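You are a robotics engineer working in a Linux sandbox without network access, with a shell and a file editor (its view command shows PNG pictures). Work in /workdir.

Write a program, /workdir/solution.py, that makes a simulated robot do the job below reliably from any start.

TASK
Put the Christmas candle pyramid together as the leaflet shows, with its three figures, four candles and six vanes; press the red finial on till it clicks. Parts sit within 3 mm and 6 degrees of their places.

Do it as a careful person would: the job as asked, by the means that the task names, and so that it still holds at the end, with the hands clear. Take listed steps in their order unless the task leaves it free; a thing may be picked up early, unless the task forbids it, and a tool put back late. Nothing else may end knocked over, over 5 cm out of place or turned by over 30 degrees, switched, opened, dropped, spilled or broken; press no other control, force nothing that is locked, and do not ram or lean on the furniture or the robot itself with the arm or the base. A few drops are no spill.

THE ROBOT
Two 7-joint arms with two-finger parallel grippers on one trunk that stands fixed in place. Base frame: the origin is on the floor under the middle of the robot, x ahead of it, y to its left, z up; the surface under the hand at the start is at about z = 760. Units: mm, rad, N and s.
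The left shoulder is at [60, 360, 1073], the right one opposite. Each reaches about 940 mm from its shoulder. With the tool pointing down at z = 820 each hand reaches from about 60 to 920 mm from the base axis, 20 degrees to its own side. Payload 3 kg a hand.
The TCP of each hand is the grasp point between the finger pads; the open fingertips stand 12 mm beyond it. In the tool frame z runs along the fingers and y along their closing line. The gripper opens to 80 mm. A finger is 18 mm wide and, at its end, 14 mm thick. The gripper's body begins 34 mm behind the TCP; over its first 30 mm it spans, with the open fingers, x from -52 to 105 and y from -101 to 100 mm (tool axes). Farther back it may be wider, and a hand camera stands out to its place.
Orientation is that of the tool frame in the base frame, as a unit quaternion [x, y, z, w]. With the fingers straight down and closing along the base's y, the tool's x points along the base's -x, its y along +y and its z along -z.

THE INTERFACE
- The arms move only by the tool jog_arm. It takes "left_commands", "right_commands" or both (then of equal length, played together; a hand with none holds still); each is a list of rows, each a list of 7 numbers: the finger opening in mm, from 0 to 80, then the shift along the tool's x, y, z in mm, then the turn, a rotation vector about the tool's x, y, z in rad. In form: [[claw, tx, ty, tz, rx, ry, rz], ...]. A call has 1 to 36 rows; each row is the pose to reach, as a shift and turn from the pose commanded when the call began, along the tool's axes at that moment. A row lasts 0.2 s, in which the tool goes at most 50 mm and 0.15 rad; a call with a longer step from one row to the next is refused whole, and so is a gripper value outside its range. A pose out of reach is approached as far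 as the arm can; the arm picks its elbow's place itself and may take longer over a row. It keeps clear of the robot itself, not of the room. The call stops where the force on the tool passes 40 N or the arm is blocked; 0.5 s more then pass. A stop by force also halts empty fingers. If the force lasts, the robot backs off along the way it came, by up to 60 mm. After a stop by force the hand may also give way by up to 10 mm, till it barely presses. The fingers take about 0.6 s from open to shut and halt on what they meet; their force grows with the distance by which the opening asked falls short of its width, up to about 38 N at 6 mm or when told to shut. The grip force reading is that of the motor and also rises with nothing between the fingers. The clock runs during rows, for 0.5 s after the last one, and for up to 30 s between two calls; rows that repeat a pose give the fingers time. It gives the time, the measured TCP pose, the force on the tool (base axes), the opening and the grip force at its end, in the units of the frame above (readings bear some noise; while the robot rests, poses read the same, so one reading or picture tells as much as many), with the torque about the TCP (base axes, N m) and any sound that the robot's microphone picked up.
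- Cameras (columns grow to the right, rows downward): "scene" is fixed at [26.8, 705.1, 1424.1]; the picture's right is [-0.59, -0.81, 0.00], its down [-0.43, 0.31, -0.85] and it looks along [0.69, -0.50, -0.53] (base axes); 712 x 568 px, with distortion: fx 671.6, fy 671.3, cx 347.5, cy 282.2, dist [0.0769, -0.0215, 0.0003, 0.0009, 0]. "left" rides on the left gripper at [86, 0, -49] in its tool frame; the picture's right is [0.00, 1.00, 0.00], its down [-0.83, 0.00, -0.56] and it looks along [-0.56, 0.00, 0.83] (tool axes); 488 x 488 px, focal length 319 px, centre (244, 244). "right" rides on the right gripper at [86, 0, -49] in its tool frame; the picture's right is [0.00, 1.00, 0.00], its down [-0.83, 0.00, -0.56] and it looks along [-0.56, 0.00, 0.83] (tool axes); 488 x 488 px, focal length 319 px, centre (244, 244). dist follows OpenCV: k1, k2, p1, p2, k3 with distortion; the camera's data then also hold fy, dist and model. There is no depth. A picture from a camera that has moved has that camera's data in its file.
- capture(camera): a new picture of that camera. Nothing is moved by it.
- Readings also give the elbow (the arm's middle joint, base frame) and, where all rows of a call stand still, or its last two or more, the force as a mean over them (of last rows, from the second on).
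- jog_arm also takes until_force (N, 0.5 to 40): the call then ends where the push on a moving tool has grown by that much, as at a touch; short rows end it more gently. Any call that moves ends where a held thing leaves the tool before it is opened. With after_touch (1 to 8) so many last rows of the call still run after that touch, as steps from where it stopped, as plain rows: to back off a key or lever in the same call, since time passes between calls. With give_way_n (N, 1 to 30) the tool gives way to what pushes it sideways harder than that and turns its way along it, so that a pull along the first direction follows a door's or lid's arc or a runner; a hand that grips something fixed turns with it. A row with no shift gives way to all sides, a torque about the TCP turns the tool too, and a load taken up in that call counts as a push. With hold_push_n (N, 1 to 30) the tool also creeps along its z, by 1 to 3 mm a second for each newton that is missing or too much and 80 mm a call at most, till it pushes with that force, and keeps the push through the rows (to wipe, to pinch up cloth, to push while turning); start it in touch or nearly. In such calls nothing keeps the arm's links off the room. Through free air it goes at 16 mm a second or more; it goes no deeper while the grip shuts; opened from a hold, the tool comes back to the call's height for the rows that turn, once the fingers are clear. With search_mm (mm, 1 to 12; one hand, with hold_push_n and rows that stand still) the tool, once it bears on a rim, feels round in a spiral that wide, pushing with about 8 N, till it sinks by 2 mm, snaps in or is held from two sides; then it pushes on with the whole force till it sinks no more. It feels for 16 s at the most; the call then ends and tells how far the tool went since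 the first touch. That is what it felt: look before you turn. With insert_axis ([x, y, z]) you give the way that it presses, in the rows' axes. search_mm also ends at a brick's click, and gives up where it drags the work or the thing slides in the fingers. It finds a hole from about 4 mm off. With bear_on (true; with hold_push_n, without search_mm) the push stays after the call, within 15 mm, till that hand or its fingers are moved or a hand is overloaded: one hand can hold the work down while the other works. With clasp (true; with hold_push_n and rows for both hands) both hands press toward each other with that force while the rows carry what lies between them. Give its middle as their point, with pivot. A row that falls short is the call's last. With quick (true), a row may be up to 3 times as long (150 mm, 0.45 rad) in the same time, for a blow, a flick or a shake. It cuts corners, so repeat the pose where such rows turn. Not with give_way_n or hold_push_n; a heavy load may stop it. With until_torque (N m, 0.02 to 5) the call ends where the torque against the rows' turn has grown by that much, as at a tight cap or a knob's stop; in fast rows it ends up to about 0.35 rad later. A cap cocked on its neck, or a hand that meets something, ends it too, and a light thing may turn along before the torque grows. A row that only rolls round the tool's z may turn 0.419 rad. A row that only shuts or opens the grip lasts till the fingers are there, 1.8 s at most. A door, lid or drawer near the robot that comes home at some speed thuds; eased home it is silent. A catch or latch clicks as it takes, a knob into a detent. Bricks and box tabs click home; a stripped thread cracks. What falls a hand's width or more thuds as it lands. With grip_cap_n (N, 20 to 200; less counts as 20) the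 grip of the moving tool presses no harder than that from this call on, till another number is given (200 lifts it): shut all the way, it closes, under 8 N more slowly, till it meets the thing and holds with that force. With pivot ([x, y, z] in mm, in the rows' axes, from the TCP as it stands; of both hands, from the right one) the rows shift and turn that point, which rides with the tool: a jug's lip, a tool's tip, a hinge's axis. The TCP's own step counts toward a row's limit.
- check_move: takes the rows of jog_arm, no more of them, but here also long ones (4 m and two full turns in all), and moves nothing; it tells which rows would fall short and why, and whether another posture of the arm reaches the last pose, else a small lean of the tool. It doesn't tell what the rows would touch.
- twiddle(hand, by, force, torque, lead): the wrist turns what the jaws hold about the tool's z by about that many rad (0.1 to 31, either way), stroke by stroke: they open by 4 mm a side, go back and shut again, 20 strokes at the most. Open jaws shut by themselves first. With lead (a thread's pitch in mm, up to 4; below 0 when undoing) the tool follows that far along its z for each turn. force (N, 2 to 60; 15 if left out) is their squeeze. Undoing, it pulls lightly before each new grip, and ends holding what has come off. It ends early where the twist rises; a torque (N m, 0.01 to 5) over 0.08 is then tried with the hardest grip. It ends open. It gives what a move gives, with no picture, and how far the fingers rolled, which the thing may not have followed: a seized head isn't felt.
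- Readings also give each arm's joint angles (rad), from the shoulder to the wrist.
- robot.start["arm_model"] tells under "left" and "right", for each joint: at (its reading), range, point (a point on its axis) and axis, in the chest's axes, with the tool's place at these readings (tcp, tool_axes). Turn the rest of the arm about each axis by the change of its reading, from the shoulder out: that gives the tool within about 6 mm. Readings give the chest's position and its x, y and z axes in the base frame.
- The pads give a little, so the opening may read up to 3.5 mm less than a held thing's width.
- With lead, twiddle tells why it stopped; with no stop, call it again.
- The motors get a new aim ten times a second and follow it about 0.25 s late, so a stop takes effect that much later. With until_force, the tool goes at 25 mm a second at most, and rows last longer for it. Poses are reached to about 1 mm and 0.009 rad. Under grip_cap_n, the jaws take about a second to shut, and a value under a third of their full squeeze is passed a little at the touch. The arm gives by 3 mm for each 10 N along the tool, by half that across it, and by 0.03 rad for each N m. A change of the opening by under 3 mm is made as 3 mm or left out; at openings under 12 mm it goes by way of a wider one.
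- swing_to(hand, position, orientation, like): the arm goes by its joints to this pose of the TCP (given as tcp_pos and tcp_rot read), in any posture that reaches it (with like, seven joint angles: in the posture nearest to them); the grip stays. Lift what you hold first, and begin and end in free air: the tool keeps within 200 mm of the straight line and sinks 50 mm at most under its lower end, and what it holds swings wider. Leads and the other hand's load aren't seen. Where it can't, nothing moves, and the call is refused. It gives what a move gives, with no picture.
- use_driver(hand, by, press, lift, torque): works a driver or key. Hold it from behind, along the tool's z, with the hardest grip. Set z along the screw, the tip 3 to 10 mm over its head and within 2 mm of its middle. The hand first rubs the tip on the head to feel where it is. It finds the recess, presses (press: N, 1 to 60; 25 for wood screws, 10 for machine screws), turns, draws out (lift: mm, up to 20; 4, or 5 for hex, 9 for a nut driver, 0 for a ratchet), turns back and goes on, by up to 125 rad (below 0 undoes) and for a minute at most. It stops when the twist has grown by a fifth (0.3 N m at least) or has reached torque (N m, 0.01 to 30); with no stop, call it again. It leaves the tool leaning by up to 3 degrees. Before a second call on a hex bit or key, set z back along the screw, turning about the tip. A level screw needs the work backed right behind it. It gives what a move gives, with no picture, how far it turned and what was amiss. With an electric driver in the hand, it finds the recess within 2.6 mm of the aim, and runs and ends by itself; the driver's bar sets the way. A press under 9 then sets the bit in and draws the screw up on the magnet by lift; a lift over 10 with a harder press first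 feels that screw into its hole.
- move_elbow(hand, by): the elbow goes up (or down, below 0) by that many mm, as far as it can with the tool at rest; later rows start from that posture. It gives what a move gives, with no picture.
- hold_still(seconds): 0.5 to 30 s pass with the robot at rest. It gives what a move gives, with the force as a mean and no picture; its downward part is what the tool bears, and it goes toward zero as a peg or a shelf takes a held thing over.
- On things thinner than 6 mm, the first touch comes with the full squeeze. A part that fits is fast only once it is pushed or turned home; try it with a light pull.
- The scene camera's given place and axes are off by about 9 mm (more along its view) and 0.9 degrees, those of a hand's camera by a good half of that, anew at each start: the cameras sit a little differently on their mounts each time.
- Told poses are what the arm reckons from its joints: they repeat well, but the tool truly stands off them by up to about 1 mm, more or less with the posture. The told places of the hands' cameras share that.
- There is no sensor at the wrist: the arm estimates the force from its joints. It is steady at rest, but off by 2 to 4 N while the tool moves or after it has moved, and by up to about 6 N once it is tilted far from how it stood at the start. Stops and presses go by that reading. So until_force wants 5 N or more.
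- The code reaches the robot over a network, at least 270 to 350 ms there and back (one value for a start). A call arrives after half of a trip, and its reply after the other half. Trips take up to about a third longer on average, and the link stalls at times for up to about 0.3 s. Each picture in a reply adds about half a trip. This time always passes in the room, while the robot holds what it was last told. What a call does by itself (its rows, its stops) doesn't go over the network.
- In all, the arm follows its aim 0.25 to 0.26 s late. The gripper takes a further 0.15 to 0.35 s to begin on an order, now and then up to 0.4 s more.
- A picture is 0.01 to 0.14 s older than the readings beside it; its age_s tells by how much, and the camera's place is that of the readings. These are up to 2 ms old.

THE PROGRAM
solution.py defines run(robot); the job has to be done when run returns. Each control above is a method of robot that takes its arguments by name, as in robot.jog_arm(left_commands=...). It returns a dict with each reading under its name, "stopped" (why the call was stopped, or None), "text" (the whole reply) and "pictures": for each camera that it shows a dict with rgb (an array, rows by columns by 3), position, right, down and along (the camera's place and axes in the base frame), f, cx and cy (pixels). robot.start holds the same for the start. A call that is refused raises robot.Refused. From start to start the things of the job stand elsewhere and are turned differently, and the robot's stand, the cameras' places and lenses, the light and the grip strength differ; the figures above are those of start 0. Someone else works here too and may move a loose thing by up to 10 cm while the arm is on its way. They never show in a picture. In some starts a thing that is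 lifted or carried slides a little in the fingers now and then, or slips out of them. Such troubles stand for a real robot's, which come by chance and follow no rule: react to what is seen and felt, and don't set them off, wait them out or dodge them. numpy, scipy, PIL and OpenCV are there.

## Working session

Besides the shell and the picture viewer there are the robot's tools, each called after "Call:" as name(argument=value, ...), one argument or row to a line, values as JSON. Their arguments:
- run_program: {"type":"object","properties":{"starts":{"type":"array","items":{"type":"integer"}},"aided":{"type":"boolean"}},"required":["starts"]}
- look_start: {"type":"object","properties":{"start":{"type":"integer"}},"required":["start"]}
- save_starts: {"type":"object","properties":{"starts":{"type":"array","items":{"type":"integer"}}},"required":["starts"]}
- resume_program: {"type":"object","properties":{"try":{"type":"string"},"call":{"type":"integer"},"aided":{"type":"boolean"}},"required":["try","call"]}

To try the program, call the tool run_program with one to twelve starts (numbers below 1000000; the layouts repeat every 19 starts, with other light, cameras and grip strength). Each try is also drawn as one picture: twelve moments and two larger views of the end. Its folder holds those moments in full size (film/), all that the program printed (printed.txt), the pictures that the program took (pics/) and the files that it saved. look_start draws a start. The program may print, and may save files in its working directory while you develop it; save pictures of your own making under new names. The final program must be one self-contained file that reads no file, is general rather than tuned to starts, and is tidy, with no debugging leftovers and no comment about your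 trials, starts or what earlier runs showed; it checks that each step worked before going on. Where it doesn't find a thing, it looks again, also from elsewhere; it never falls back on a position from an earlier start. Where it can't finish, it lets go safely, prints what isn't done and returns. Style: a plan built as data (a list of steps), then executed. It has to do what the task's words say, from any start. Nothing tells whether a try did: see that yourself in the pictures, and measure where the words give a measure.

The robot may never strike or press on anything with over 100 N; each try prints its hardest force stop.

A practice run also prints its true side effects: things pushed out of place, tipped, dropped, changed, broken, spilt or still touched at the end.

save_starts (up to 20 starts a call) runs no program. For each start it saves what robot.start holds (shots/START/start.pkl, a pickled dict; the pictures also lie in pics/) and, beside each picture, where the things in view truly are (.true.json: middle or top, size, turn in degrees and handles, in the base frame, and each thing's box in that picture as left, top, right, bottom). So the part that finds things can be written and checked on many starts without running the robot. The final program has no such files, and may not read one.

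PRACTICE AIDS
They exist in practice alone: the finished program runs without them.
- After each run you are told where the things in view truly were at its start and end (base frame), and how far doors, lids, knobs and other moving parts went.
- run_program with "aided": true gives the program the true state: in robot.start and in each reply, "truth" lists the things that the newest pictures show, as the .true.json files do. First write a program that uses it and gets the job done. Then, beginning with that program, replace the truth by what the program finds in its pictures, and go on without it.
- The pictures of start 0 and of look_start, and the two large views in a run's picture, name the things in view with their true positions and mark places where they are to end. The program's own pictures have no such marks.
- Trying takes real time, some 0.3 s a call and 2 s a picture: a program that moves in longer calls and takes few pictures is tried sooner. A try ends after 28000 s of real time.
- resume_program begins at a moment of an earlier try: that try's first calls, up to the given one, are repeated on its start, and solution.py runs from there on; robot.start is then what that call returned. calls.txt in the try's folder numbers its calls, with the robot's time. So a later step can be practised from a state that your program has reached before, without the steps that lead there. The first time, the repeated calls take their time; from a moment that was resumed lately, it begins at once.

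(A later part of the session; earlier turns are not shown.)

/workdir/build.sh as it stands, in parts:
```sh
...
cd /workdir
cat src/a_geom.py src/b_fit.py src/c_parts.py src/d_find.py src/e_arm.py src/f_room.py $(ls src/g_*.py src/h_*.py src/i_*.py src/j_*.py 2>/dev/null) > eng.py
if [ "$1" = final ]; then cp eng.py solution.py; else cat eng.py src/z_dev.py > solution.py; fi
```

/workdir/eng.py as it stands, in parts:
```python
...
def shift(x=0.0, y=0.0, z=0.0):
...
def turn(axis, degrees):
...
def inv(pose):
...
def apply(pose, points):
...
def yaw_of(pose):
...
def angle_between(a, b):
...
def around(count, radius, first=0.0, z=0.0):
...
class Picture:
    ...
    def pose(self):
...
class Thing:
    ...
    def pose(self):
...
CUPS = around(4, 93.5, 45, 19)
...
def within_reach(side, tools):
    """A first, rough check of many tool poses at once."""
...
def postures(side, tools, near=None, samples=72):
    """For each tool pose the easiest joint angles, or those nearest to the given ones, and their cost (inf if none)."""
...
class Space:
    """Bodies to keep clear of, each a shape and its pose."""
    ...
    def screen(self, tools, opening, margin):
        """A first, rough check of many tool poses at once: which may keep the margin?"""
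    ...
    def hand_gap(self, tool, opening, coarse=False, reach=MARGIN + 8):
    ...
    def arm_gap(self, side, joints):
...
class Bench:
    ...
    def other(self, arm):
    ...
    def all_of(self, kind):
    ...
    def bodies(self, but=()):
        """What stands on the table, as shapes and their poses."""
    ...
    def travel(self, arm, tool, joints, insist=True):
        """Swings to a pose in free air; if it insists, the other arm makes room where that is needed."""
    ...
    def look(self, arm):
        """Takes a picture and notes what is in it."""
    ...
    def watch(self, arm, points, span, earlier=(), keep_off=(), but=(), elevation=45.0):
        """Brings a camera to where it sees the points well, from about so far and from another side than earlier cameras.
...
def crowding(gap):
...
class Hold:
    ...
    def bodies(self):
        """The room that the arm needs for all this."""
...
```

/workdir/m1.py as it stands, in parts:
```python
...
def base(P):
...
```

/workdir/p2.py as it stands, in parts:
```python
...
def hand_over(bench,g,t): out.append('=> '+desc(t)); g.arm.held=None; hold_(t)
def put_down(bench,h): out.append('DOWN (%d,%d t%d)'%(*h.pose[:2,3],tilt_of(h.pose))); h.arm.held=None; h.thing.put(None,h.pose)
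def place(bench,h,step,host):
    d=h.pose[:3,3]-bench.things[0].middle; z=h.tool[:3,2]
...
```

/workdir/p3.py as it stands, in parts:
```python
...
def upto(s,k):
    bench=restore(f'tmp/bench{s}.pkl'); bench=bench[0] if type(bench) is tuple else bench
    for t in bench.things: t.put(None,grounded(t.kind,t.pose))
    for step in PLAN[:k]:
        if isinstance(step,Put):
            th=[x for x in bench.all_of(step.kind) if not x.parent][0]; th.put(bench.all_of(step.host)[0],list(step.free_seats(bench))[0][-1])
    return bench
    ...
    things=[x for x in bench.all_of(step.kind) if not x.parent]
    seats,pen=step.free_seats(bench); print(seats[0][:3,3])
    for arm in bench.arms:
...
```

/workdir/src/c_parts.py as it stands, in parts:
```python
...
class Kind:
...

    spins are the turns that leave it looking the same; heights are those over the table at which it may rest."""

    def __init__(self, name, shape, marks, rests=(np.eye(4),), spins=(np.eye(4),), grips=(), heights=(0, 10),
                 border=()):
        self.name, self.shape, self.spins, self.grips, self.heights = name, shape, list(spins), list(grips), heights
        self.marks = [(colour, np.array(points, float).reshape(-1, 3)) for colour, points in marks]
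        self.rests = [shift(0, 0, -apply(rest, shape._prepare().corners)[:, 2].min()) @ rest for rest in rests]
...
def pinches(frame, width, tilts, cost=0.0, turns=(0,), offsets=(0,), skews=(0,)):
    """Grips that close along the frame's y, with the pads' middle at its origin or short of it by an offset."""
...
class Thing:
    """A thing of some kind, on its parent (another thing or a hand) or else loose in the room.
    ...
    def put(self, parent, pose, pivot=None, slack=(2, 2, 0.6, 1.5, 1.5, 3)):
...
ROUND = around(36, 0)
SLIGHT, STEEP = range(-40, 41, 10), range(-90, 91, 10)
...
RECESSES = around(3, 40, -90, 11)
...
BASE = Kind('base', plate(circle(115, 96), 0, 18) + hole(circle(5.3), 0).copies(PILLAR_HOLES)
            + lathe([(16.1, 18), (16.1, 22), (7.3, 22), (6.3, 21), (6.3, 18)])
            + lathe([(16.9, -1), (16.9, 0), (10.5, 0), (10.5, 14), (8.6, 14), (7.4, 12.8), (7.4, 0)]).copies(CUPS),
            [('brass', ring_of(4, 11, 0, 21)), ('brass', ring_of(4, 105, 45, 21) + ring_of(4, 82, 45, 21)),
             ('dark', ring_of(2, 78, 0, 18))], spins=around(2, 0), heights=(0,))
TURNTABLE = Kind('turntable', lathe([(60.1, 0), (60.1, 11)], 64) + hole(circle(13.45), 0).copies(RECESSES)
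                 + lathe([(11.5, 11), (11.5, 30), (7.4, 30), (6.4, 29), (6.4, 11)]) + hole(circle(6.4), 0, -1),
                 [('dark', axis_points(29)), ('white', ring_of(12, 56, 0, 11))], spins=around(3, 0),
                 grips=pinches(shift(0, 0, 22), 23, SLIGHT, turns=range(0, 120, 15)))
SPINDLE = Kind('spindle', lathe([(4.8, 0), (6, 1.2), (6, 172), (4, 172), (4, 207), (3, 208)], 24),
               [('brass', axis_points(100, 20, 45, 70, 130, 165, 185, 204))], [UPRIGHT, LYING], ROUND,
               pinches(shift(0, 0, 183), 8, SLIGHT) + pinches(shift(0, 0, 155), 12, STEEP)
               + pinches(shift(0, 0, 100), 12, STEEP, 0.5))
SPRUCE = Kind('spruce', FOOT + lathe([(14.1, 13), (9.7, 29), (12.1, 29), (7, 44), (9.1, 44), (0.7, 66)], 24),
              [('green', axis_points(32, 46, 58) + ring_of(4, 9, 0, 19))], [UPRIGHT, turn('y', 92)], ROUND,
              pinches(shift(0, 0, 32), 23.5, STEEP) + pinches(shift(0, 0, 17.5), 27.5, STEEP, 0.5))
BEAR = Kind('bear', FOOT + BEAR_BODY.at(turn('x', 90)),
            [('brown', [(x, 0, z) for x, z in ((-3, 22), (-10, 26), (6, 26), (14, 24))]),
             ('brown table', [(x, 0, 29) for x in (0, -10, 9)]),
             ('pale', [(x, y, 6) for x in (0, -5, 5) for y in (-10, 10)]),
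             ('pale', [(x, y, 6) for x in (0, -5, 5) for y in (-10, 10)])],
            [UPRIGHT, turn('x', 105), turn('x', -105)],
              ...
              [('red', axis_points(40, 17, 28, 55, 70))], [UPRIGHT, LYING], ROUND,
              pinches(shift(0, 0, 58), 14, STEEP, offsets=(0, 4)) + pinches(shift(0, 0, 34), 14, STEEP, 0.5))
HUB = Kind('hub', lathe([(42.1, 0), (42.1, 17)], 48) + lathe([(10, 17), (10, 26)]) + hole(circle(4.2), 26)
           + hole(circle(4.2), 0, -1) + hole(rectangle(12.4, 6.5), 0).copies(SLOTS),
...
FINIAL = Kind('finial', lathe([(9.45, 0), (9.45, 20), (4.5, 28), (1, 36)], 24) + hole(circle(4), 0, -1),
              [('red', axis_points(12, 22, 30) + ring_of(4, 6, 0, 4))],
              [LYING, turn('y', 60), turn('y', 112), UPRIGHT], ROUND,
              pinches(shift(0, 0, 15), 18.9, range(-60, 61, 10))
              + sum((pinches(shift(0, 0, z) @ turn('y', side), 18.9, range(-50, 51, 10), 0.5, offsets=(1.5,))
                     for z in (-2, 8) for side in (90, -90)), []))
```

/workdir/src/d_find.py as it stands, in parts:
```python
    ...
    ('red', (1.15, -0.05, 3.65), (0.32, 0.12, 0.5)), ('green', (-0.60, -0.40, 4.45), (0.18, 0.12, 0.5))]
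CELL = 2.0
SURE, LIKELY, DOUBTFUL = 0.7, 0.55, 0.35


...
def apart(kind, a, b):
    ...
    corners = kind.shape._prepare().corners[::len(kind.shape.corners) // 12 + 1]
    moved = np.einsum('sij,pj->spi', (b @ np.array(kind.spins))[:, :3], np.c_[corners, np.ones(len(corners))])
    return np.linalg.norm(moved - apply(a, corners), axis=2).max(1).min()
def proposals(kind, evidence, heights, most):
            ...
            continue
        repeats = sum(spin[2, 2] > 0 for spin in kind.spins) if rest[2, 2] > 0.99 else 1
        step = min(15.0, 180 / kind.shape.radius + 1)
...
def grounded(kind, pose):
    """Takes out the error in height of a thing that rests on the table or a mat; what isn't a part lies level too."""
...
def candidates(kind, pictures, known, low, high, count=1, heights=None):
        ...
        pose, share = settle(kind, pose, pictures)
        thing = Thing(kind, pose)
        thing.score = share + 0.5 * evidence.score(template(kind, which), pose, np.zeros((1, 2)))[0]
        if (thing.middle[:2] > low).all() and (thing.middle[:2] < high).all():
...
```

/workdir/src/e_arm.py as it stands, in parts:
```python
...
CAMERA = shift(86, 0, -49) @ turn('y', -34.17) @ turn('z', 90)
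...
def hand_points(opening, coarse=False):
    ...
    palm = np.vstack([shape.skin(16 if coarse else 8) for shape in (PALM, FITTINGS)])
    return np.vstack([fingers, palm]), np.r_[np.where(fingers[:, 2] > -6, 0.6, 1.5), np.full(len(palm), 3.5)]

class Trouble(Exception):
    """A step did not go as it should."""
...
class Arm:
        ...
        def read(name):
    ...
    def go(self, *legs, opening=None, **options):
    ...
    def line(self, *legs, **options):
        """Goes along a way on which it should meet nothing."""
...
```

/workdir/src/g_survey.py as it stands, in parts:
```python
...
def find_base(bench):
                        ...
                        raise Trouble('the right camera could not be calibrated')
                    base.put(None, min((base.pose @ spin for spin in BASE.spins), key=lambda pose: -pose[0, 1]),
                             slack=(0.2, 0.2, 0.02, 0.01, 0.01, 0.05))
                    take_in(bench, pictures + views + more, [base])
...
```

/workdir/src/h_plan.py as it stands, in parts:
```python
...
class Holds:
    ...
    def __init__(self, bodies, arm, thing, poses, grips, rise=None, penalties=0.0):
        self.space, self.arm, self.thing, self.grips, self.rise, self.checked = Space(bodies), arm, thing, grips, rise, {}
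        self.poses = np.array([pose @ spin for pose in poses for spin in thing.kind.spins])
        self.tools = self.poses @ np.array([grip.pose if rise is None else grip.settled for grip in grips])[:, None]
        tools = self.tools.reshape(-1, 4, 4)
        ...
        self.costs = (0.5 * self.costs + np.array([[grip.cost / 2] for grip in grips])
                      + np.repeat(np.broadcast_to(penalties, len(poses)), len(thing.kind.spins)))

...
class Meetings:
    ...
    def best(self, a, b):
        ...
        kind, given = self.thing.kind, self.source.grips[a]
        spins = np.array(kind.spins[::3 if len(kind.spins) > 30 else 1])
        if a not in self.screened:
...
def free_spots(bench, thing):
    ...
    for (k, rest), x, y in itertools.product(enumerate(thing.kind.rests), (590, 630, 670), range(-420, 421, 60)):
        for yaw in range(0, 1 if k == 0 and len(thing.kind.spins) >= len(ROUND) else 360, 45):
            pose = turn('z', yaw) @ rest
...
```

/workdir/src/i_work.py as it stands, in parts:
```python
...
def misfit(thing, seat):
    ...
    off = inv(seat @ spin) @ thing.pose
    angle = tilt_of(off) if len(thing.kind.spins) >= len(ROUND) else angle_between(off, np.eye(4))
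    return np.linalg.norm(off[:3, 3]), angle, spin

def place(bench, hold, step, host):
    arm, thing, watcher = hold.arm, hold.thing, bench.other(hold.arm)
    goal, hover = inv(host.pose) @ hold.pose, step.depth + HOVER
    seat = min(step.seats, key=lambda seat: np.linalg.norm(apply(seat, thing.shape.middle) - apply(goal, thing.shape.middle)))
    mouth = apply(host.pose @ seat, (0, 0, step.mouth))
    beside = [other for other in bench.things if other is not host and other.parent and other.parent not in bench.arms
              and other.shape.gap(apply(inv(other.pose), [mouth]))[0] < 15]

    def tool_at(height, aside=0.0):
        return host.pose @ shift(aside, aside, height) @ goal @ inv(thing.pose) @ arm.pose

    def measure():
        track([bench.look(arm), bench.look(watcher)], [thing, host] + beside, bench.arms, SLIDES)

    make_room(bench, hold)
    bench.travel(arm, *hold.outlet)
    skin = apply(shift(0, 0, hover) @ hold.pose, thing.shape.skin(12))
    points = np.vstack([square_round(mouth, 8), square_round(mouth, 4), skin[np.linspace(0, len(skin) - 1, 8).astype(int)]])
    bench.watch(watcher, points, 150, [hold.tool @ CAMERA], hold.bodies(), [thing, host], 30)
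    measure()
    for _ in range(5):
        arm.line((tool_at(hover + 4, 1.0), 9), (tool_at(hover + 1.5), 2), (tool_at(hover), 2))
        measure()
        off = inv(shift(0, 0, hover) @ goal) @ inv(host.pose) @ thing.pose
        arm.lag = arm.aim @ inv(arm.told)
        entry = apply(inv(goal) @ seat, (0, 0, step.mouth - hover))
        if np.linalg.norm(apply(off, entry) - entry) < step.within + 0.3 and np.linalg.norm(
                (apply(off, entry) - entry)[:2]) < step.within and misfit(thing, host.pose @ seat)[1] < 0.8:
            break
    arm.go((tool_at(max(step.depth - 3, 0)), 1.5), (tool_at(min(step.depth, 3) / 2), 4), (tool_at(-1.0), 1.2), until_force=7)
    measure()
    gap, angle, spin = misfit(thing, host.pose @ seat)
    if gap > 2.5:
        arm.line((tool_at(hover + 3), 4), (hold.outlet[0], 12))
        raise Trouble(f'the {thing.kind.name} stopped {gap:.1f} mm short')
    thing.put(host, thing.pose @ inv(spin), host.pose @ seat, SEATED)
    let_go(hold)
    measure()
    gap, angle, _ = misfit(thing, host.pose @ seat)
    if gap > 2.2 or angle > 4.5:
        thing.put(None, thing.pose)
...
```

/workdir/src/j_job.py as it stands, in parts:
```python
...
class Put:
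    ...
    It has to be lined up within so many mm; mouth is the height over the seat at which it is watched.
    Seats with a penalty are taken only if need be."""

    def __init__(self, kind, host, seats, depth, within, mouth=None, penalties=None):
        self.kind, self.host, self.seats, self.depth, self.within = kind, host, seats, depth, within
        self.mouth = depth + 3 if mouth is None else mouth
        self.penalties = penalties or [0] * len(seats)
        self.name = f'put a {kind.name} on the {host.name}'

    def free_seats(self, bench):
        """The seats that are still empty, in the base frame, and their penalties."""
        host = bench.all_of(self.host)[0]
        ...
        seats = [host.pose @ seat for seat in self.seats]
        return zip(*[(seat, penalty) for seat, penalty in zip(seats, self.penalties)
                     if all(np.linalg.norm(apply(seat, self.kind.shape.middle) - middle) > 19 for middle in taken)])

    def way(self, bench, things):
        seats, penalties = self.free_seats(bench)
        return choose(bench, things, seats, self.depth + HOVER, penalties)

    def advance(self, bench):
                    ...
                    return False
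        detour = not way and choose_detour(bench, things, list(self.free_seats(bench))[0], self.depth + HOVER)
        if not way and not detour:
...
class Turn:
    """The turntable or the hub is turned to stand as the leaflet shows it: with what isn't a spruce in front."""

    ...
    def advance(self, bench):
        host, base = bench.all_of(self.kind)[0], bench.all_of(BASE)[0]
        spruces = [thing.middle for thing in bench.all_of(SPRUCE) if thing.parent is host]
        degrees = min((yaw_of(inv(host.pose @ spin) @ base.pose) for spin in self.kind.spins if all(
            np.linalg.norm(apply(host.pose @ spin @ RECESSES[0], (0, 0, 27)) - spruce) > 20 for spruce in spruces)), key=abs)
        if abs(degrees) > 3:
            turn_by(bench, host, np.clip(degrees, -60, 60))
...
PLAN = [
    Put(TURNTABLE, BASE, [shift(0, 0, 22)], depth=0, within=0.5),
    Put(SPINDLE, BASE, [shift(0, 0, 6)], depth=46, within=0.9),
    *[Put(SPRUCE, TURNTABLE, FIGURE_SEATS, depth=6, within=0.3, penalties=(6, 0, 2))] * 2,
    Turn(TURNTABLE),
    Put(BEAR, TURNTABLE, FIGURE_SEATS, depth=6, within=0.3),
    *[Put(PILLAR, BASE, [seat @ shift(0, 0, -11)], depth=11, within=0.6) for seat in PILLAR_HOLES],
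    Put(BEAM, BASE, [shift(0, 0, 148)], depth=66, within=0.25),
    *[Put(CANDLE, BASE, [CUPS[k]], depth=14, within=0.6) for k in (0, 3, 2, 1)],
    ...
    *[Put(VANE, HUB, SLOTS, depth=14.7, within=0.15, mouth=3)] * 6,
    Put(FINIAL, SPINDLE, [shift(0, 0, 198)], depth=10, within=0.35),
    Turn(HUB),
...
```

```bash
cd /workdir && cat > p4.py <<'E'
from p3 import *
s=sys.argv[1]; bench=upto(s,9); base=bench.things[0]; seat=base.pose@CUPS[int(sys.argv[2])]; print(seat[:3,3])
space=Space(bench.bodies())
for arm in bench.arms:
  for z,off,up in ((58,0,0),(58,4,0),(62,4,0),(62,4,8),(64,0,8),(60,7,0),(60,7,8)):
    res=[]
    P=[(az,t,c) for az in range(0,360,3) for t in range(0,100,2) for c in (0,180)]
    T=np.array([shift(*seat[:3,3])@shift(0,0,z+up)@turn('z',az)@turn('y',180+t)@turn('z',c)@shift(0,0,-3.5-off) for az,t,c in P])
    ok=np.flatnonzero(within_reach(arm.side,T)&space.screen(T,0,2))
    J,C=postures(arm.side,T[ok],samples=72)
    for k,j,c in zip(ok,J,C):
        if c<np.inf:
            g=min(space.hand_gap(shift(0,0,h)@T[k],22,reach=8) for h in (0,8,17-up))
            if g>0 and space.arm_gap(arm.side,j)>3: res.append((round(crowding(g)+.5*c,1),P[k],round(g,1),round(c,1)))
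    print(arm.side,z,off,up,len(res),sorted(res)[:3])
E
OMP_NUM_THREADS=1 python p4.py 27 0 & OMP_NUM_THREADS=1 python f4.py 23 27; wait
```

```text
[837.06  52.98 779.  ]
left 58 0 0 0 []
left 58 4 0 0 []
left 62 4 0 0 []
left 62 4 8 0 []
left 64 0 8 0 []
left 60 7 0 0 []
left 60 7 8 0 []
right 58 0 0 0 []
right 58 4 0 0 []
right 62 4 0 0 []
right 62 4 8 2 [(np.float64(3.1), (258, 80, 0), np.float64(1.2), np.float64(3.6)), (np.float64(4.2), (258, 78, 0), np.float64(0.2), np.float64(3.4))]
right 64 0 8 0 []
right 60 7 0 5 [(np.float64(2.5), (258, 78, 0), np.float64(3.1), np.float64(3.6)), (np.float64(2.6), (258, 76, 0), np.float64(2.1), np.float64(3.4)), (np.float64(3.0), (258, 74, 0), np.float64(1.0), np.float64(3.2))]
right 60 7 8 10 [(np.float64(2.2), (258, 78, 0), np.float64(3.1), np.float64(3.2)), (np.float64(2.2), (258, 80, 0), np.float64(3.9), np.float64(3.4)), (np.float64(2.4), (255, 82, 0), np.float64(1.7), np.float64(2.8))]
23: leaflet(4s) 1.07; mat(1s) 0.99; vane rack(1s) 0.88; hub(1s) 1.03/1; beam(2s) 1.06/1; vane(9s) 1.10 1.06 1.04 1.01 1.01 0.99; finial(3s) 1.03; mat(1s) 0.97; pin rack(1s) 0.72; turntable(2s) 1.13/1; candle(3s) 1.05/5 0.91/5 0.90/5 0.83/5; pillar(3s) 0.91/1 0.77/1; spindle(3s) 1.04/1; spruce(3s) 0.85/1 0.84/1; bear(4s) 0.86/0; 
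27: leaflet(4s) 1.09; mat(1s) 0.87; vane rack(1s) 0.84; hub(1s) 0.89/1; beam(1s) 1.06/1; vane(9s) 1.05 1.03 0.96 0.94 0.90 0.85; finial(3s) 1.06; mat(1s) 0.91; pin rack(1s) 0.82; turntable(1s) 0.99/1; candle(3s) 0.90/5 0.89/5 0.88/5 0.82/5; pillar(3s) 0.88/2 0.71/2; spindle(3s) 0.95/2; spruce(3s) 0.89/1 0.89/2; bear(4s) 0.82/1; 
```

```bash
cd /workdir && sed -i 's/for z,off,up in .*/for z,off,up in ((63,4,0),(63,5,0),(64,5,0),(64,5.5,0),(64,4,5),(64,5,5)):/; s/for az in range(0,360,3) for t in range(0,100,2)/for az in range(240,280,1) for t in range(60,100,2)/; s/for arm in bench.arms:/for arm in bench.arms[1:]:/; s/sorted(res)\[:3\]/[(float(a),b,float(c),float(d)) for a,b,c,d in sorted(res)[:5]]/' p4.py && OMP_NUM_THREADS=1 python p4.py 27 0
```

```text
[837.06  52.98 779.  ]
right 63 4 0 0 []
right 63 5 0 4 [(3.7, (259, 76, 0), 0.7, 4.0), (3.8, (260, 74, 0), 0.8, 4.5), (4.2, (256, 80, 0), 0.1, 3.1), (4.2, (257, 78, 0), 0.2, 3.2)]
right 64 5 0 8 [(3.0, (257, 80, 0), 1.1, 3.4), (3.1, (258, 80, 0), 1.4, 3.9), (3.5, (258, 78, 0), 0.7, 3.6), (3.5, (259, 76, 0), 0.8, 3.9), (3.6, (260, 74, 0), 0.9, 4.4)]
right 64 5.5 0 10 [(2.8, (257, 80, 0), 1.3, 3.4), (2.8, (258, 80, 0), 1.9, 3.8), (3.1, (258, 78, 0), 1.1, 3.6), (3.1, (259, 76, 0), 1.3, 3.8), (3.3, (256, 80, 0), 0.6, 3.0)]
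right 64 4 5 8 [(3.2, (258, 80, 0), 1.1, 3.7), (3.2, (259, 78, 0), 1.2, 4.0), (3.3, (257, 82, 0), 0.8, 3.5), (3.5, (260, 76, 0), 1.2, 4.4), (4.2, (258, 78, 0), 0.2, 3.5)]
right 64 5 5 15 [(2.6, (257, 82, 0), 1.8, 3.4), (2.6, (258, 80, 0), 2.1, 3.6), (2.8, (259, 78, 0), 2.1, 3.8), (2.9, (257, 80, 0), 1.1, 3.1), (2.9, (258, 78, 0), 1.2, 3.3)]
```

```bash
cd /workdir && python - <<'E'
def sub(p,a,b):
    s=open('src/'+p).read(); assert s.count(a)==1,(p,a,s.count(a)); open('src/'+p,'w').write(s.replace(a,b))
# likenesses
sub('c_parts.py','''    spins are the turns that leave it looking the same; heights are those over the table at which it may rest."""

    def __init__(self, name, shape, marks, rests=(np.eye(4),), spins=(np.eye(4),), grips=(), heights=(0, 10),
                 border=()):
        self.name, self.shape, self.spins, self.grips, self.heights = name, shape, list(spins), list(grips), heights
''','''    likenesses are the turns that leave it looking the same, and spins those that it may have in its seat; heights
    are those over the table at which it may rest."""

    def __init__(self, name, shape, marks, rests=(np.eye(4),), spins=(np.eye(4),), grips=(), heights=(0, 10),
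                 border=(), likenesses=None):
        self.name, self.shape, self.spins, self.grips, self.heights = name, shape, list(spins), list(grips), heights
        self.likenesses, self.round = likenesses or self.spins, len(spins) >= len(ROUND)
''')
sub('c_parts.py',"""spins=around(3, 0),
                 grips=pinches(shift(0, 0, 22), 23, SLIGHT, turns=range(0, 120, 15)))""","""likenesses=around(3, 0),
                 grips=pinches(shift(0, 0, 22), 23, SLIGHT, turns=range(0, 360, 15)))""")
sub('c_parts.py',"""pinches(shift(0, 0, 58), 14, STEEP, offsets=(0, 4)) + pinches(shift(0, 0, 34), 14, STEEP, 0.5))""",
"""pinches(shift(0, 0, 58), 14, STEEP, offsets=(0, 4)) + pinches(shift(0, 0, 34), 14, STEEP, 0.5)
              + pinches(shift(0, 0, 64), 14, (-80, 80), 1.0, turns=(0, 2.5, 5, 7.5), offsets=(5.3,)))""")
sub('c_parts.py',"pinches(shift(0, 0, 15), 18.9, range(-60, 61, 10))","pinches(shift(0, 0, 18), 18.9, range(-60, 61, 10))")
sub('d_find.py',"np.array(kind.spins))[:, :3]","np.array(kind.likenesses))[:, :3]")
sub('d_find.py',"for spin in kind.spins) if rest","for spin in kind.likenesses) if rest")
sub('d_find.py',"""        thing = Thing(kind, pose)
""","""        thing = Thing(kind, min((pose @ spin for spin in kind.likenesses), key=lambda pose: angle_between(pose, FACING)))
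""")
sub('d_find.py',"CELL = 2.0\n","CELL = 2.0\nFACING = turn('z', -90)\n")
sub('g_survey.py',"""                    base.put(None, min((base.pose @ spin for spin in BASE.spins), key=lambda pose: -pose[0, 1]),
                             slack=(0.2, 0.2, 0.02, 0.01, 0.01, 0.05))""","""                    base.put(None, base.pose, slack=(0.2, 0.2, 0.02, 0.01, 0.01, 0.05))""")
sub('e_arm.py',"np.full(len(palm), 3.5)]","np.full(len(palm), 2.8)]")
sub('h_plan.py',"""        self.poses = np.array([pose @ spin for pose in poses for spin in thing.kind.spins])
""","""        finer = (0, 2.5, 5, 7.5) if thing.kind.round and len(grips) == 1 else (0,)
        spins = [spin @ turn('z', angle) for spin in thing.kind.spins for angle in finer]
        self.poses = np.array([pose @ spin for pose in poses for spin in spins])
""")
sub('h_plan.py',"len(poses)), len(thing.kind.spins)))","len(poses)), len(spins)))")
sub('h_plan.py',"kind.spins[::3 if len(kind.spins) > 30 else 1]","kind.spins[::3 if kind.round else 1]")
sub('h_plan.py',"k == 0 and len(thing.kind.spins) >= len(ROUND) else","k == 0 and thing.kind.round and rest[2, 2] > 0.9 else")
sub('i_work.py',"if len(thing.kind.spins) >= len(ROUND) else","if thing.kind.round else")
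# place with stages
s=open('src/i_work.py').read()
a=s.index("def place("); b=s.index("def put_down(")
s=s[:a]+'''def place(bench, hold, step, host):
    """Lines the held thing up over its seat while the other camera watches, lowers it in and lets go."""
    arm, thing, watcher = hold.arm, hold.thing, bench.other(hold.arm)
    goal = inv(host.pose) @ hold.pose
    seat = min(step.seats, key=lambda seat: np.linalg.norm(apply(seat, thing.shape.middle) - apply(goal, thing.shape.middle)))
    mouth = apply(host.pose @ seat, (0, 0, step.mouth))
    beside = [other for other in bench.things if other is not host and other.parent and other.parent not in bench.arms
              and (other.kind in step.guides or other.shape.gap(apply(inv(other.pose), [mouth]))[0] < 15)]

    def pose_at(height, guide=None):
        pose = host.pose @ shift(0, 0, height) @ goal
        if guide:
            axis = bench.all_of(guide)[0].pose
            pose[:3, 3] = apply(axis, (0, 0, (pose[2, 3] - axis[2, 3]) / axis[2, 2]))
        return pose

    def tool_at(height, guide=None):
        return pose_at(height, guide) @ inv(thing.pose) @ arm.pose

    def measure():
        track([bench.look(arm), bench.look(watcher)], [thing, host] + beside, bench.arms, SLIDES)

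    def line_up(height, guide, lead):
        for _ in range(5):
            arm.line(*lead, (shift(1, 1, 4) @ tool_at(height, guide), 9), (tool_at(height + 1.5, guide), 2),
                     (tool_at(height, guide), 2), **{'until_force': 10} if lead else {})
            measure()
            arm.lag, lead = arm.aim @ inv(arm.told), []
            entry = apply(inv(goal) @ seat, (0, 0, step.mouth - step.depth - HOVER))
            off = apply(thing.pose, entry) - apply(pose_at(height, guide), entry)
            if np.linalg.norm(off[:2]) < step.within and abs(off[2]) < 1 and misfit(thing, host.pose @ seat)[1] < 0.8:
                return

    make_room(bench, hold)
    bench.travel(arm, *hold.outlet)
    skin = apply(shift(0, 0, step.depth + HOVER) @ hold.pose, thing.shape.skin(12))
    points = np.vstack([square_round(mouth, 8), square_round(mouth, 4), skin[np.linspace(0, len(skin) - 1, 8).astype(int)]])
    bench.watch(watcher, points, 150, [hold.tool @ CAMERA], hold.bodies(), [thing, host], 30)
    measure()
    for guide, height in step.guides.items():
        line_up(height + HOVER, guide, [(tool_at(step.rise, guide), 9)])
        arm.go((tool_at(height - 6, guide), 1.5), until_force=7)
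    line_up(step.depth + HOVER, None, [])
    arm.go((tool_at(max(step.depth - 3, 0)), 1.5), (tool_at(min(step.depth, 3) / 2), 4), (tool_at(-1.0), 1.2), until_force=7)
    measure()
    gap, angle, spin = misfit(thing, host.pose @ seat)
    if gap > step.short:
        arm.line((tool_at(step.rise + 3), 4), (hold.outlet[0], 12))
        raise Trouble(f'the {thing.kind.name} stopped {gap:.1f} mm short')
    thing.put(host, thing.pose @ inv(spin), host.pose @ seat, SEATED)
    let_go(hold)
    measure()
    gap, angle, _ = misfit(thing, host.pose @ seat)
    if gap > step.short or angle > 4.5:
        thing.put(None, thing.pose)
        raise Trouble(f'the {thing.kind.name} sits {gap:.1f} mm and {angle:.0f} degrees off')


'''+s[b:]
open('src/i_work.py','w').write(s)
sub('j_job.py','''    Seats with a penalty are taken only if need be."""

    def __init__(self, kind, host, seats, depth, within, mouth=None, penalties=None):
        self.kind, self.host, self.seats, self.depth, self.within = kind, host, seats, depth, within
        self.mouth = depth + 3 if mouth is None else mouth
        self.penalties = penalties or [0] * len(seats)
''','''    It may stop so many mm short. Before that it may have to pass over guides, each at some height, from as high as rise."""

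    def __init__(self, kind, host, seats, depth, within, mouth=None, short=2.3, guides=None, rise=None):
        self.kind, self.host, self.seats, self.depth, self.within, self.short = kind, host, seats, depth, within, short
        self.mouth, self.guides, self.rise = mouth or depth + 3, guides or {}, rise or depth + HOVER
''')
sub('j_job.py','''in the base frame, and their penalties."""''','''in the base frame."""''')
sub('j_job.py','''        return zip(*[(seat, penalty) for seat, penalty in zip(seats, self.penalties)
                     if all(np.linalg.norm(apply(seat, self.kind.shape.middle) - middle) > 19 for middle in taken)])
''','''        return [seat for seat in seats if all(np.linalg.norm(apply(seat, self.kind.shape.middle) - middle) > 19
                                              for middle in taken)]
''')
sub('j_job.py','''        seats, penalties = self.free_seats(bench)
        return choose(bench, things, seats, self.depth + HOVER, penalties)
''','''        return choose(bench, things, self.free_seats(bench), self.rise)
''')
sub('j_job.py',"list(self.free_seats(bench))[0], self.depth + HOVER)","self.free_seats(bench), self.rise)")
sub('j_job.py','''as the leaflet shows it: with what isn't a spruce in front."""''','''as the leaflet shows it."""''')
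sub('j_job.py','''        spruces = [thing.middle for thing in bench.all_of(SPRUCE) if thing.parent is host]
        degrees = min((yaw_of(inv(host.pose @ spin) @ base.pose) for spin in self.kind.spins if all(
            np.linalg.norm(apply(host.pose @ spin @ RECESSES[0], (0, 0, 27)) - spruce) > 20 for spruce in spruces)), key=abs)
''','''        degrees = min((yaw_of(inv(host.pose @ spin) @ base.pose) for spin in self.kind.spins), key=abs)
''')
sub('j_job.py',"[shift(0, 0, 22)], depth=0","[shift(0, 0, 22) @ turn('z', 120)], depth=0")
sub('j_job.py',"    *[Put(SPRUCE, TURNTABLE, FIGURE_SEATS, depth=6, within=0.3, penalties=(6, 0, 2))] * 2,","    *[Put(SPRUCE, TURNTABLE, [seat], depth=6, within=0.3) for seat in FIGURE_SEATS[1:]],")
sub('j_job.py',"Put(BEAR, TURNTABLE, FIGURE_SEATS,","Put(BEAR, TURNTABLE, FIGURE_SEATS[:1],")
sub('j_job.py',"depth=66, within=0.25)","depth=11, within=0.3, guides={SPINDLE: 30}, rise=70)")
sub('j_job.py',"Put(FINIAL, SPINDLE, [shift(0, 0, 198)], depth=10, within=0.35)","Put(FINIAL, SPINDLE, [shift(0, 0, 202)], depth=6, within=0.35)")
E
sed -i 's/list(step.free_seats(bench))\[0\]\[-1\]/step.free_seats(bench)[-1]/; s/seats,pen=step/seats=step/' p2.py p3.py
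cat >> p2.py <<'E'
E
python - <<'E'
s=open('/workdir/p2.py').read()
s=s.replace("    for t in bench.things: t.put(None,grounded(t.kind,t.pose))\n    print","    for t in bench.things: t.put(None,grounded(t.kind,min((t.pose@l for l in t.kind.likenesses),key=lambda p:angle_between(p,FACING))))\n    print")
open('/workdir/p2.py','w').write(s)
E
./build.sh; (OMP_NUM_THREADS=1 timeout 560 python p2.py 27 > tmp/o1.txt 2>&1 &  OMP_NUM_THREADS=1 timeout 560 python p2.py 23 > tmp/o2.txt 2>&1; wait); cat tmp/o1.txt tmp/o2.txt
```

```text
start 27 by 119
turntable  1s (701,350 t0) l[w23 o39 at [ 0  0 26] lean 0 az 113] -> az0 lean 0/56 o16
spindle    1s (849,513 t0) l[w8 o24 at [ -1   0 186] lean 10 az 190] -> az0 lean 9/137 o16
spruce     1s (598,331 t0) l[w24 o40 at [ 1  0 35] lean 20 az 333] -> az59 lean 20/97 o16
spruce     1s (570,452 t0) l[w24 o40 at [ 1  0 35] lean 20 az 338] -> az179 lean 19/217 o16
turntable  1s CRANK -60 l[w24 o40 at [ 1  0 35] lean 20 az 220] CRANK -59 l[w24 o40 at [-2  0 35] lean 30 az 130]
bear       0s (570,263 t0) l[w33 o49 at [ 1 -3 26] lean 50 az 262] -> az179 lean 49/179 o16
pillar     1s (850,469 t0) l[w20 o36 at [ -1   0 139] lean 10 az 178] -> az269 lean 9/122 o16
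pillar     0s (849,557 t0) l[w20 o36 at [ -1   0 139] lean 10 az 187] -> az89 lean 9/132 o16
beam       0s (635,-297 t0) r[w28 o44 at [32  0 14] lean 40 az 115] -> az0 lean 40/269 o16
candle     7s (849,424 t0) l[w14 o30 at [ 3  0 36] lean 60 az 132] => r[w14 o30 at [ 9  0 66] lean 93 az 263] -> az314 lean 79/257 o16
candle     1s (849,381 t0) l[w14 o30 at [-1  0 61] lean 10 az 130] -> az224 lean 9/162 o16
candle     1s (849,336 t1) l[w14 o30 at [-1  0 61] lean 11 az 132] -> az134 lean 10/142 o16
candle     1s (850,293 t0) l[w14 o30 at [ 3  0 59] lean 79 az 134] -> az44 lean 80/97 o16
hub        0s (671,-80 t0) l[w20 o36 at [-1  0 31] lean 10 az 93] -> az0 lean 10/149 o16
vane       0s (812,-262 t2) r[w12 o28 at [ 1  0 15] lean 12 az 2] -> az209 lean 10/209 o15
vane       2s (807,-109 t2) r[w12 o28 at [ 0  0 15] lean 2 az 5] => l[w2 o18 at [51  0 12] lean 90 az 110] -> az89 lean 89/89 o15
vane       1s (808,-160 t2) r[w12 o28 at [ 0  0 15] lean 3 az 17] => l[w2 o18 at [51  0 12] lean 90 az 110] -> az149 lean 89/149 o15
vane       9s FAIL there is no way to put a vane on the hub [ 813.02 -324.35  783.09] yaw 167.9 tilt 40.5
vane       6s FAIL there is no way to put a vane on the hub [768.35 -59.72 784.99] yaw 1.9 tilt 3.3
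vane       3s FAIL there is no way to put a vane on the hub [ 884.53 -162.6   775.33] yaw 14.6 tilt 87.4
finial     0s (893,-266 t54) r[w19 o35 at [-1  0 21] lean 35 az 158] -> az0 lean 20/214 o16
start 23 by 19
turntable  1s (706,241 t0) l[w23 o39 at [ 0  1 25] lean 10 az 16] -> az0 lean 10/134 o16
spindle    1s (854,405 t0) l[w8 o24 at [ -1   0 186] lean 10 az 177] -> az0 lean 10/149 o16
spruce     1s (666,431 t0) l[w24 o40 at [-1  0 35] lean 20 az 103] -> az59 lean 20/107 o16
spruce     1s (792,398 t1) l[w24 o40 at [ 1  0 35] lean 19 az 181] -> az179 lean 20/217 o16
turntable  1s CRANK -60 l[w24 o40 at [ 1  0 35] lean 20 az 220] CRANK -59 l[w24 o40 at [-2  0 35] lean 30 az 130]
bear       0s (586,154 t1) l[w33 o49 at [ 1 -2 27] lean 31 az 18] -> az179 lean 30/179 o16
pillar     1s (854,361 t0) l[w20 o36 at [ -1   0 139] lean 20 az 180] -> az269 lean 20/112 o16
pillar     0s (854,449 t0) l[w20 o36 at [ -1   0 139] lean 10 az 183] -> az89 lean 10/142 o16
beam       1s (637,-333 t0) r[w28 o44 at [-61   0  14] lean 10 az 270] -> az0 lean 9/269 o16
candle     8s (854,317 t2) l[w14 o30 at [ 3  0 36] lean 60 az 132] => r[w14 o30 at [ 7  0 61] lean 85 az 257] -> az314 lean 70/264 o16
candle     1s (854,272 t0) l[w14 o30 at [-1  0 61] lean 10 az 126] -> az224 lean 10/162 o16
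candle     1s (855,229 t0) l[w14 o30 at [-1  0 61] lean 10 az 129] -> az134 lean 10/139 o16
candle     1s (854,183 t0) l[w14 o30 at [ 3  0 59] lean 80 az 134] -> az44 lean 80/97 o16
hub        1s (673,-170 t0) r[w20 o36 at [-1  0 31] lean 10 az 268] -> az0 lean 9/209 o16
vane       0s (806,-208 t2) r[w12 o28 at [ 1  0 15] lean 3 az 360] -> az209 lean 0/123 o15
vane       1s (804,-258 t2) r[w12 o28 at [-1  0 15] lean 18 az 178] -> az29 lean 19/209 o15
vane       2s (803,-310 t2) r[w12 o28 at [ 1  0 15] lean 13 az 356] -> az269 lean 9/269 o5
vane       1s (598,-7 t90) r[w33 o49 at [ 3 -8  2] lean 11 az 111] => l[w2 o18 at [52  0 12] lean 33 az 101] -> az89 lean 90/89 o15
vane       2s (703,-478 t76) r[w33 o49 at [ 0 -9  4] lean 4 az 270] => l[w2 o18 at [61  2 12] lean 67 az 56] -> az149 lean 75/176 o15
vane       2s CRANK 60 l[w2 o18 at [61  2 12] lean 76 az 176] (703,-270 t71) r[w33 o49 at [ 0 -9  4] lean 5 az 273] => l[w2 o18 at [59  3 13] lean 62 az 79] -> az29 lean 61/102 o15
finial    21s FAIL there is no way to put a finial on the spindle [ 900.13 -186.29  767.35] yaw -97.3 tilt 51.5
```

```bash
cd /workdir && echo '{"from":"019_start23/ck08.pkl","until":14,"keep":1}' > dev.json; (OMP_NUM_THREADS=1 nice nohup python p2.py 25 34 37 20 22 > tmp/o1.txt 2>&1 &)
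```

```text
(no output)
```

Call:
resume_program(
  try="019_start23",
  call=313,
)

```text
start 23: the program ran to its end; ended at 848 s after 179 calls; force stops 0; side effects: none; picture: runs/020_start23/film.png
truly, at the start (base frame, mm): pyramid base middle [770.0, 20.0, 776.0], turned -90.0 degrees; pyramid turntable middle [707.0, 242.0, 785.0], turned -90.0 degrees; pyramid spindle middle [854.0, 405.0, 874.0], turned -90.0 degrees; little spruce middle [666.0, 431.0, 803.0], turned -90.0 degrees; little spruce middle [792.0, 399.0, 803.0], turned -28.0 degrees; turned pillar middle [854.0, 449.0, 849.0], turned -90.0 degrees; turned pillar middle [854.0, 361.0, 849.0], turned -90.0 degrees; cross beam middle [638.0, -333.0, 776.0], turned -92.0 degrees; pyramid candle middle [854.0, 317.0, 807.0], turned -90.0 degrees; pyramid candle middle [854.0, 273.0, 807.0], turned -90.0 degrees; pyramid candle middle [855.0, 229.0, 807.0], turned -90.0 degrees; pyramid candle middle [855.0, 185.0, 807.0], turned -90.0 degrees; rotor hub middle [673.0, -169.0, 783.0], turned -92.0 degrees; rotor vane middle [598.0, -8.0, 772.0], turned 111.0 degrees; rotor vane middle [806.0, -207.0, 789.0], turned -2.0 degrees; rotor vane middle [804.0, -258.0, 789.0], turned -2.0 degrees
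truly, at the end (base frame, mm): pyramid base middle [770.0, 20.0, 776.0], turned -90.0 degrees; pyramid turntable middle [770.0, 19.0, 797.0], turned 152.0 degrees; pyramid spindle middle [770.0, 20.0, 870.0], turned -116.0 degrees; little bear middle [730.0, 18.0, 802.0], turned -91.0 degrees; little spruce middle [791.0, -14.0, 819.0], turned 168.0 degrees; little spruce middle [789.0, 54.0, 819.0], turned 167.0 degrees; turned pillar middle [770.0, 98.0, 843.0], turned -133.0 degrees; turned pillar middle [770.0, -58.0, 843.0], turned -155.0 degrees; cross beam middle [770.0, 20.0, 914.0], turned -90.0 degrees; pyramid candle middle [836.0, -46.0, 817.0], turned -161.0 degrees; pyramid candle middle [704.0, 86.0, 817.0], turned -77.0 degrees; pyramid candle middle [836.0, 86.0, 817.0], turned -128.0 degrees; rotor hub middle [770.0, 20.0, 951.0], turned -145.0 degrees; rotor vane middle [598.0, -8.0, 772.0], turned 111.0 degrees; rotor vane middle [806.0, -208.0, 788.0], turned -2.0 degrees; rotor vane middle [804.0, -259.0, 788.0], turned -2.0 degrees
ALL STEPS DONE
calls 492 sim 846.4 real 487 cpu 28
```

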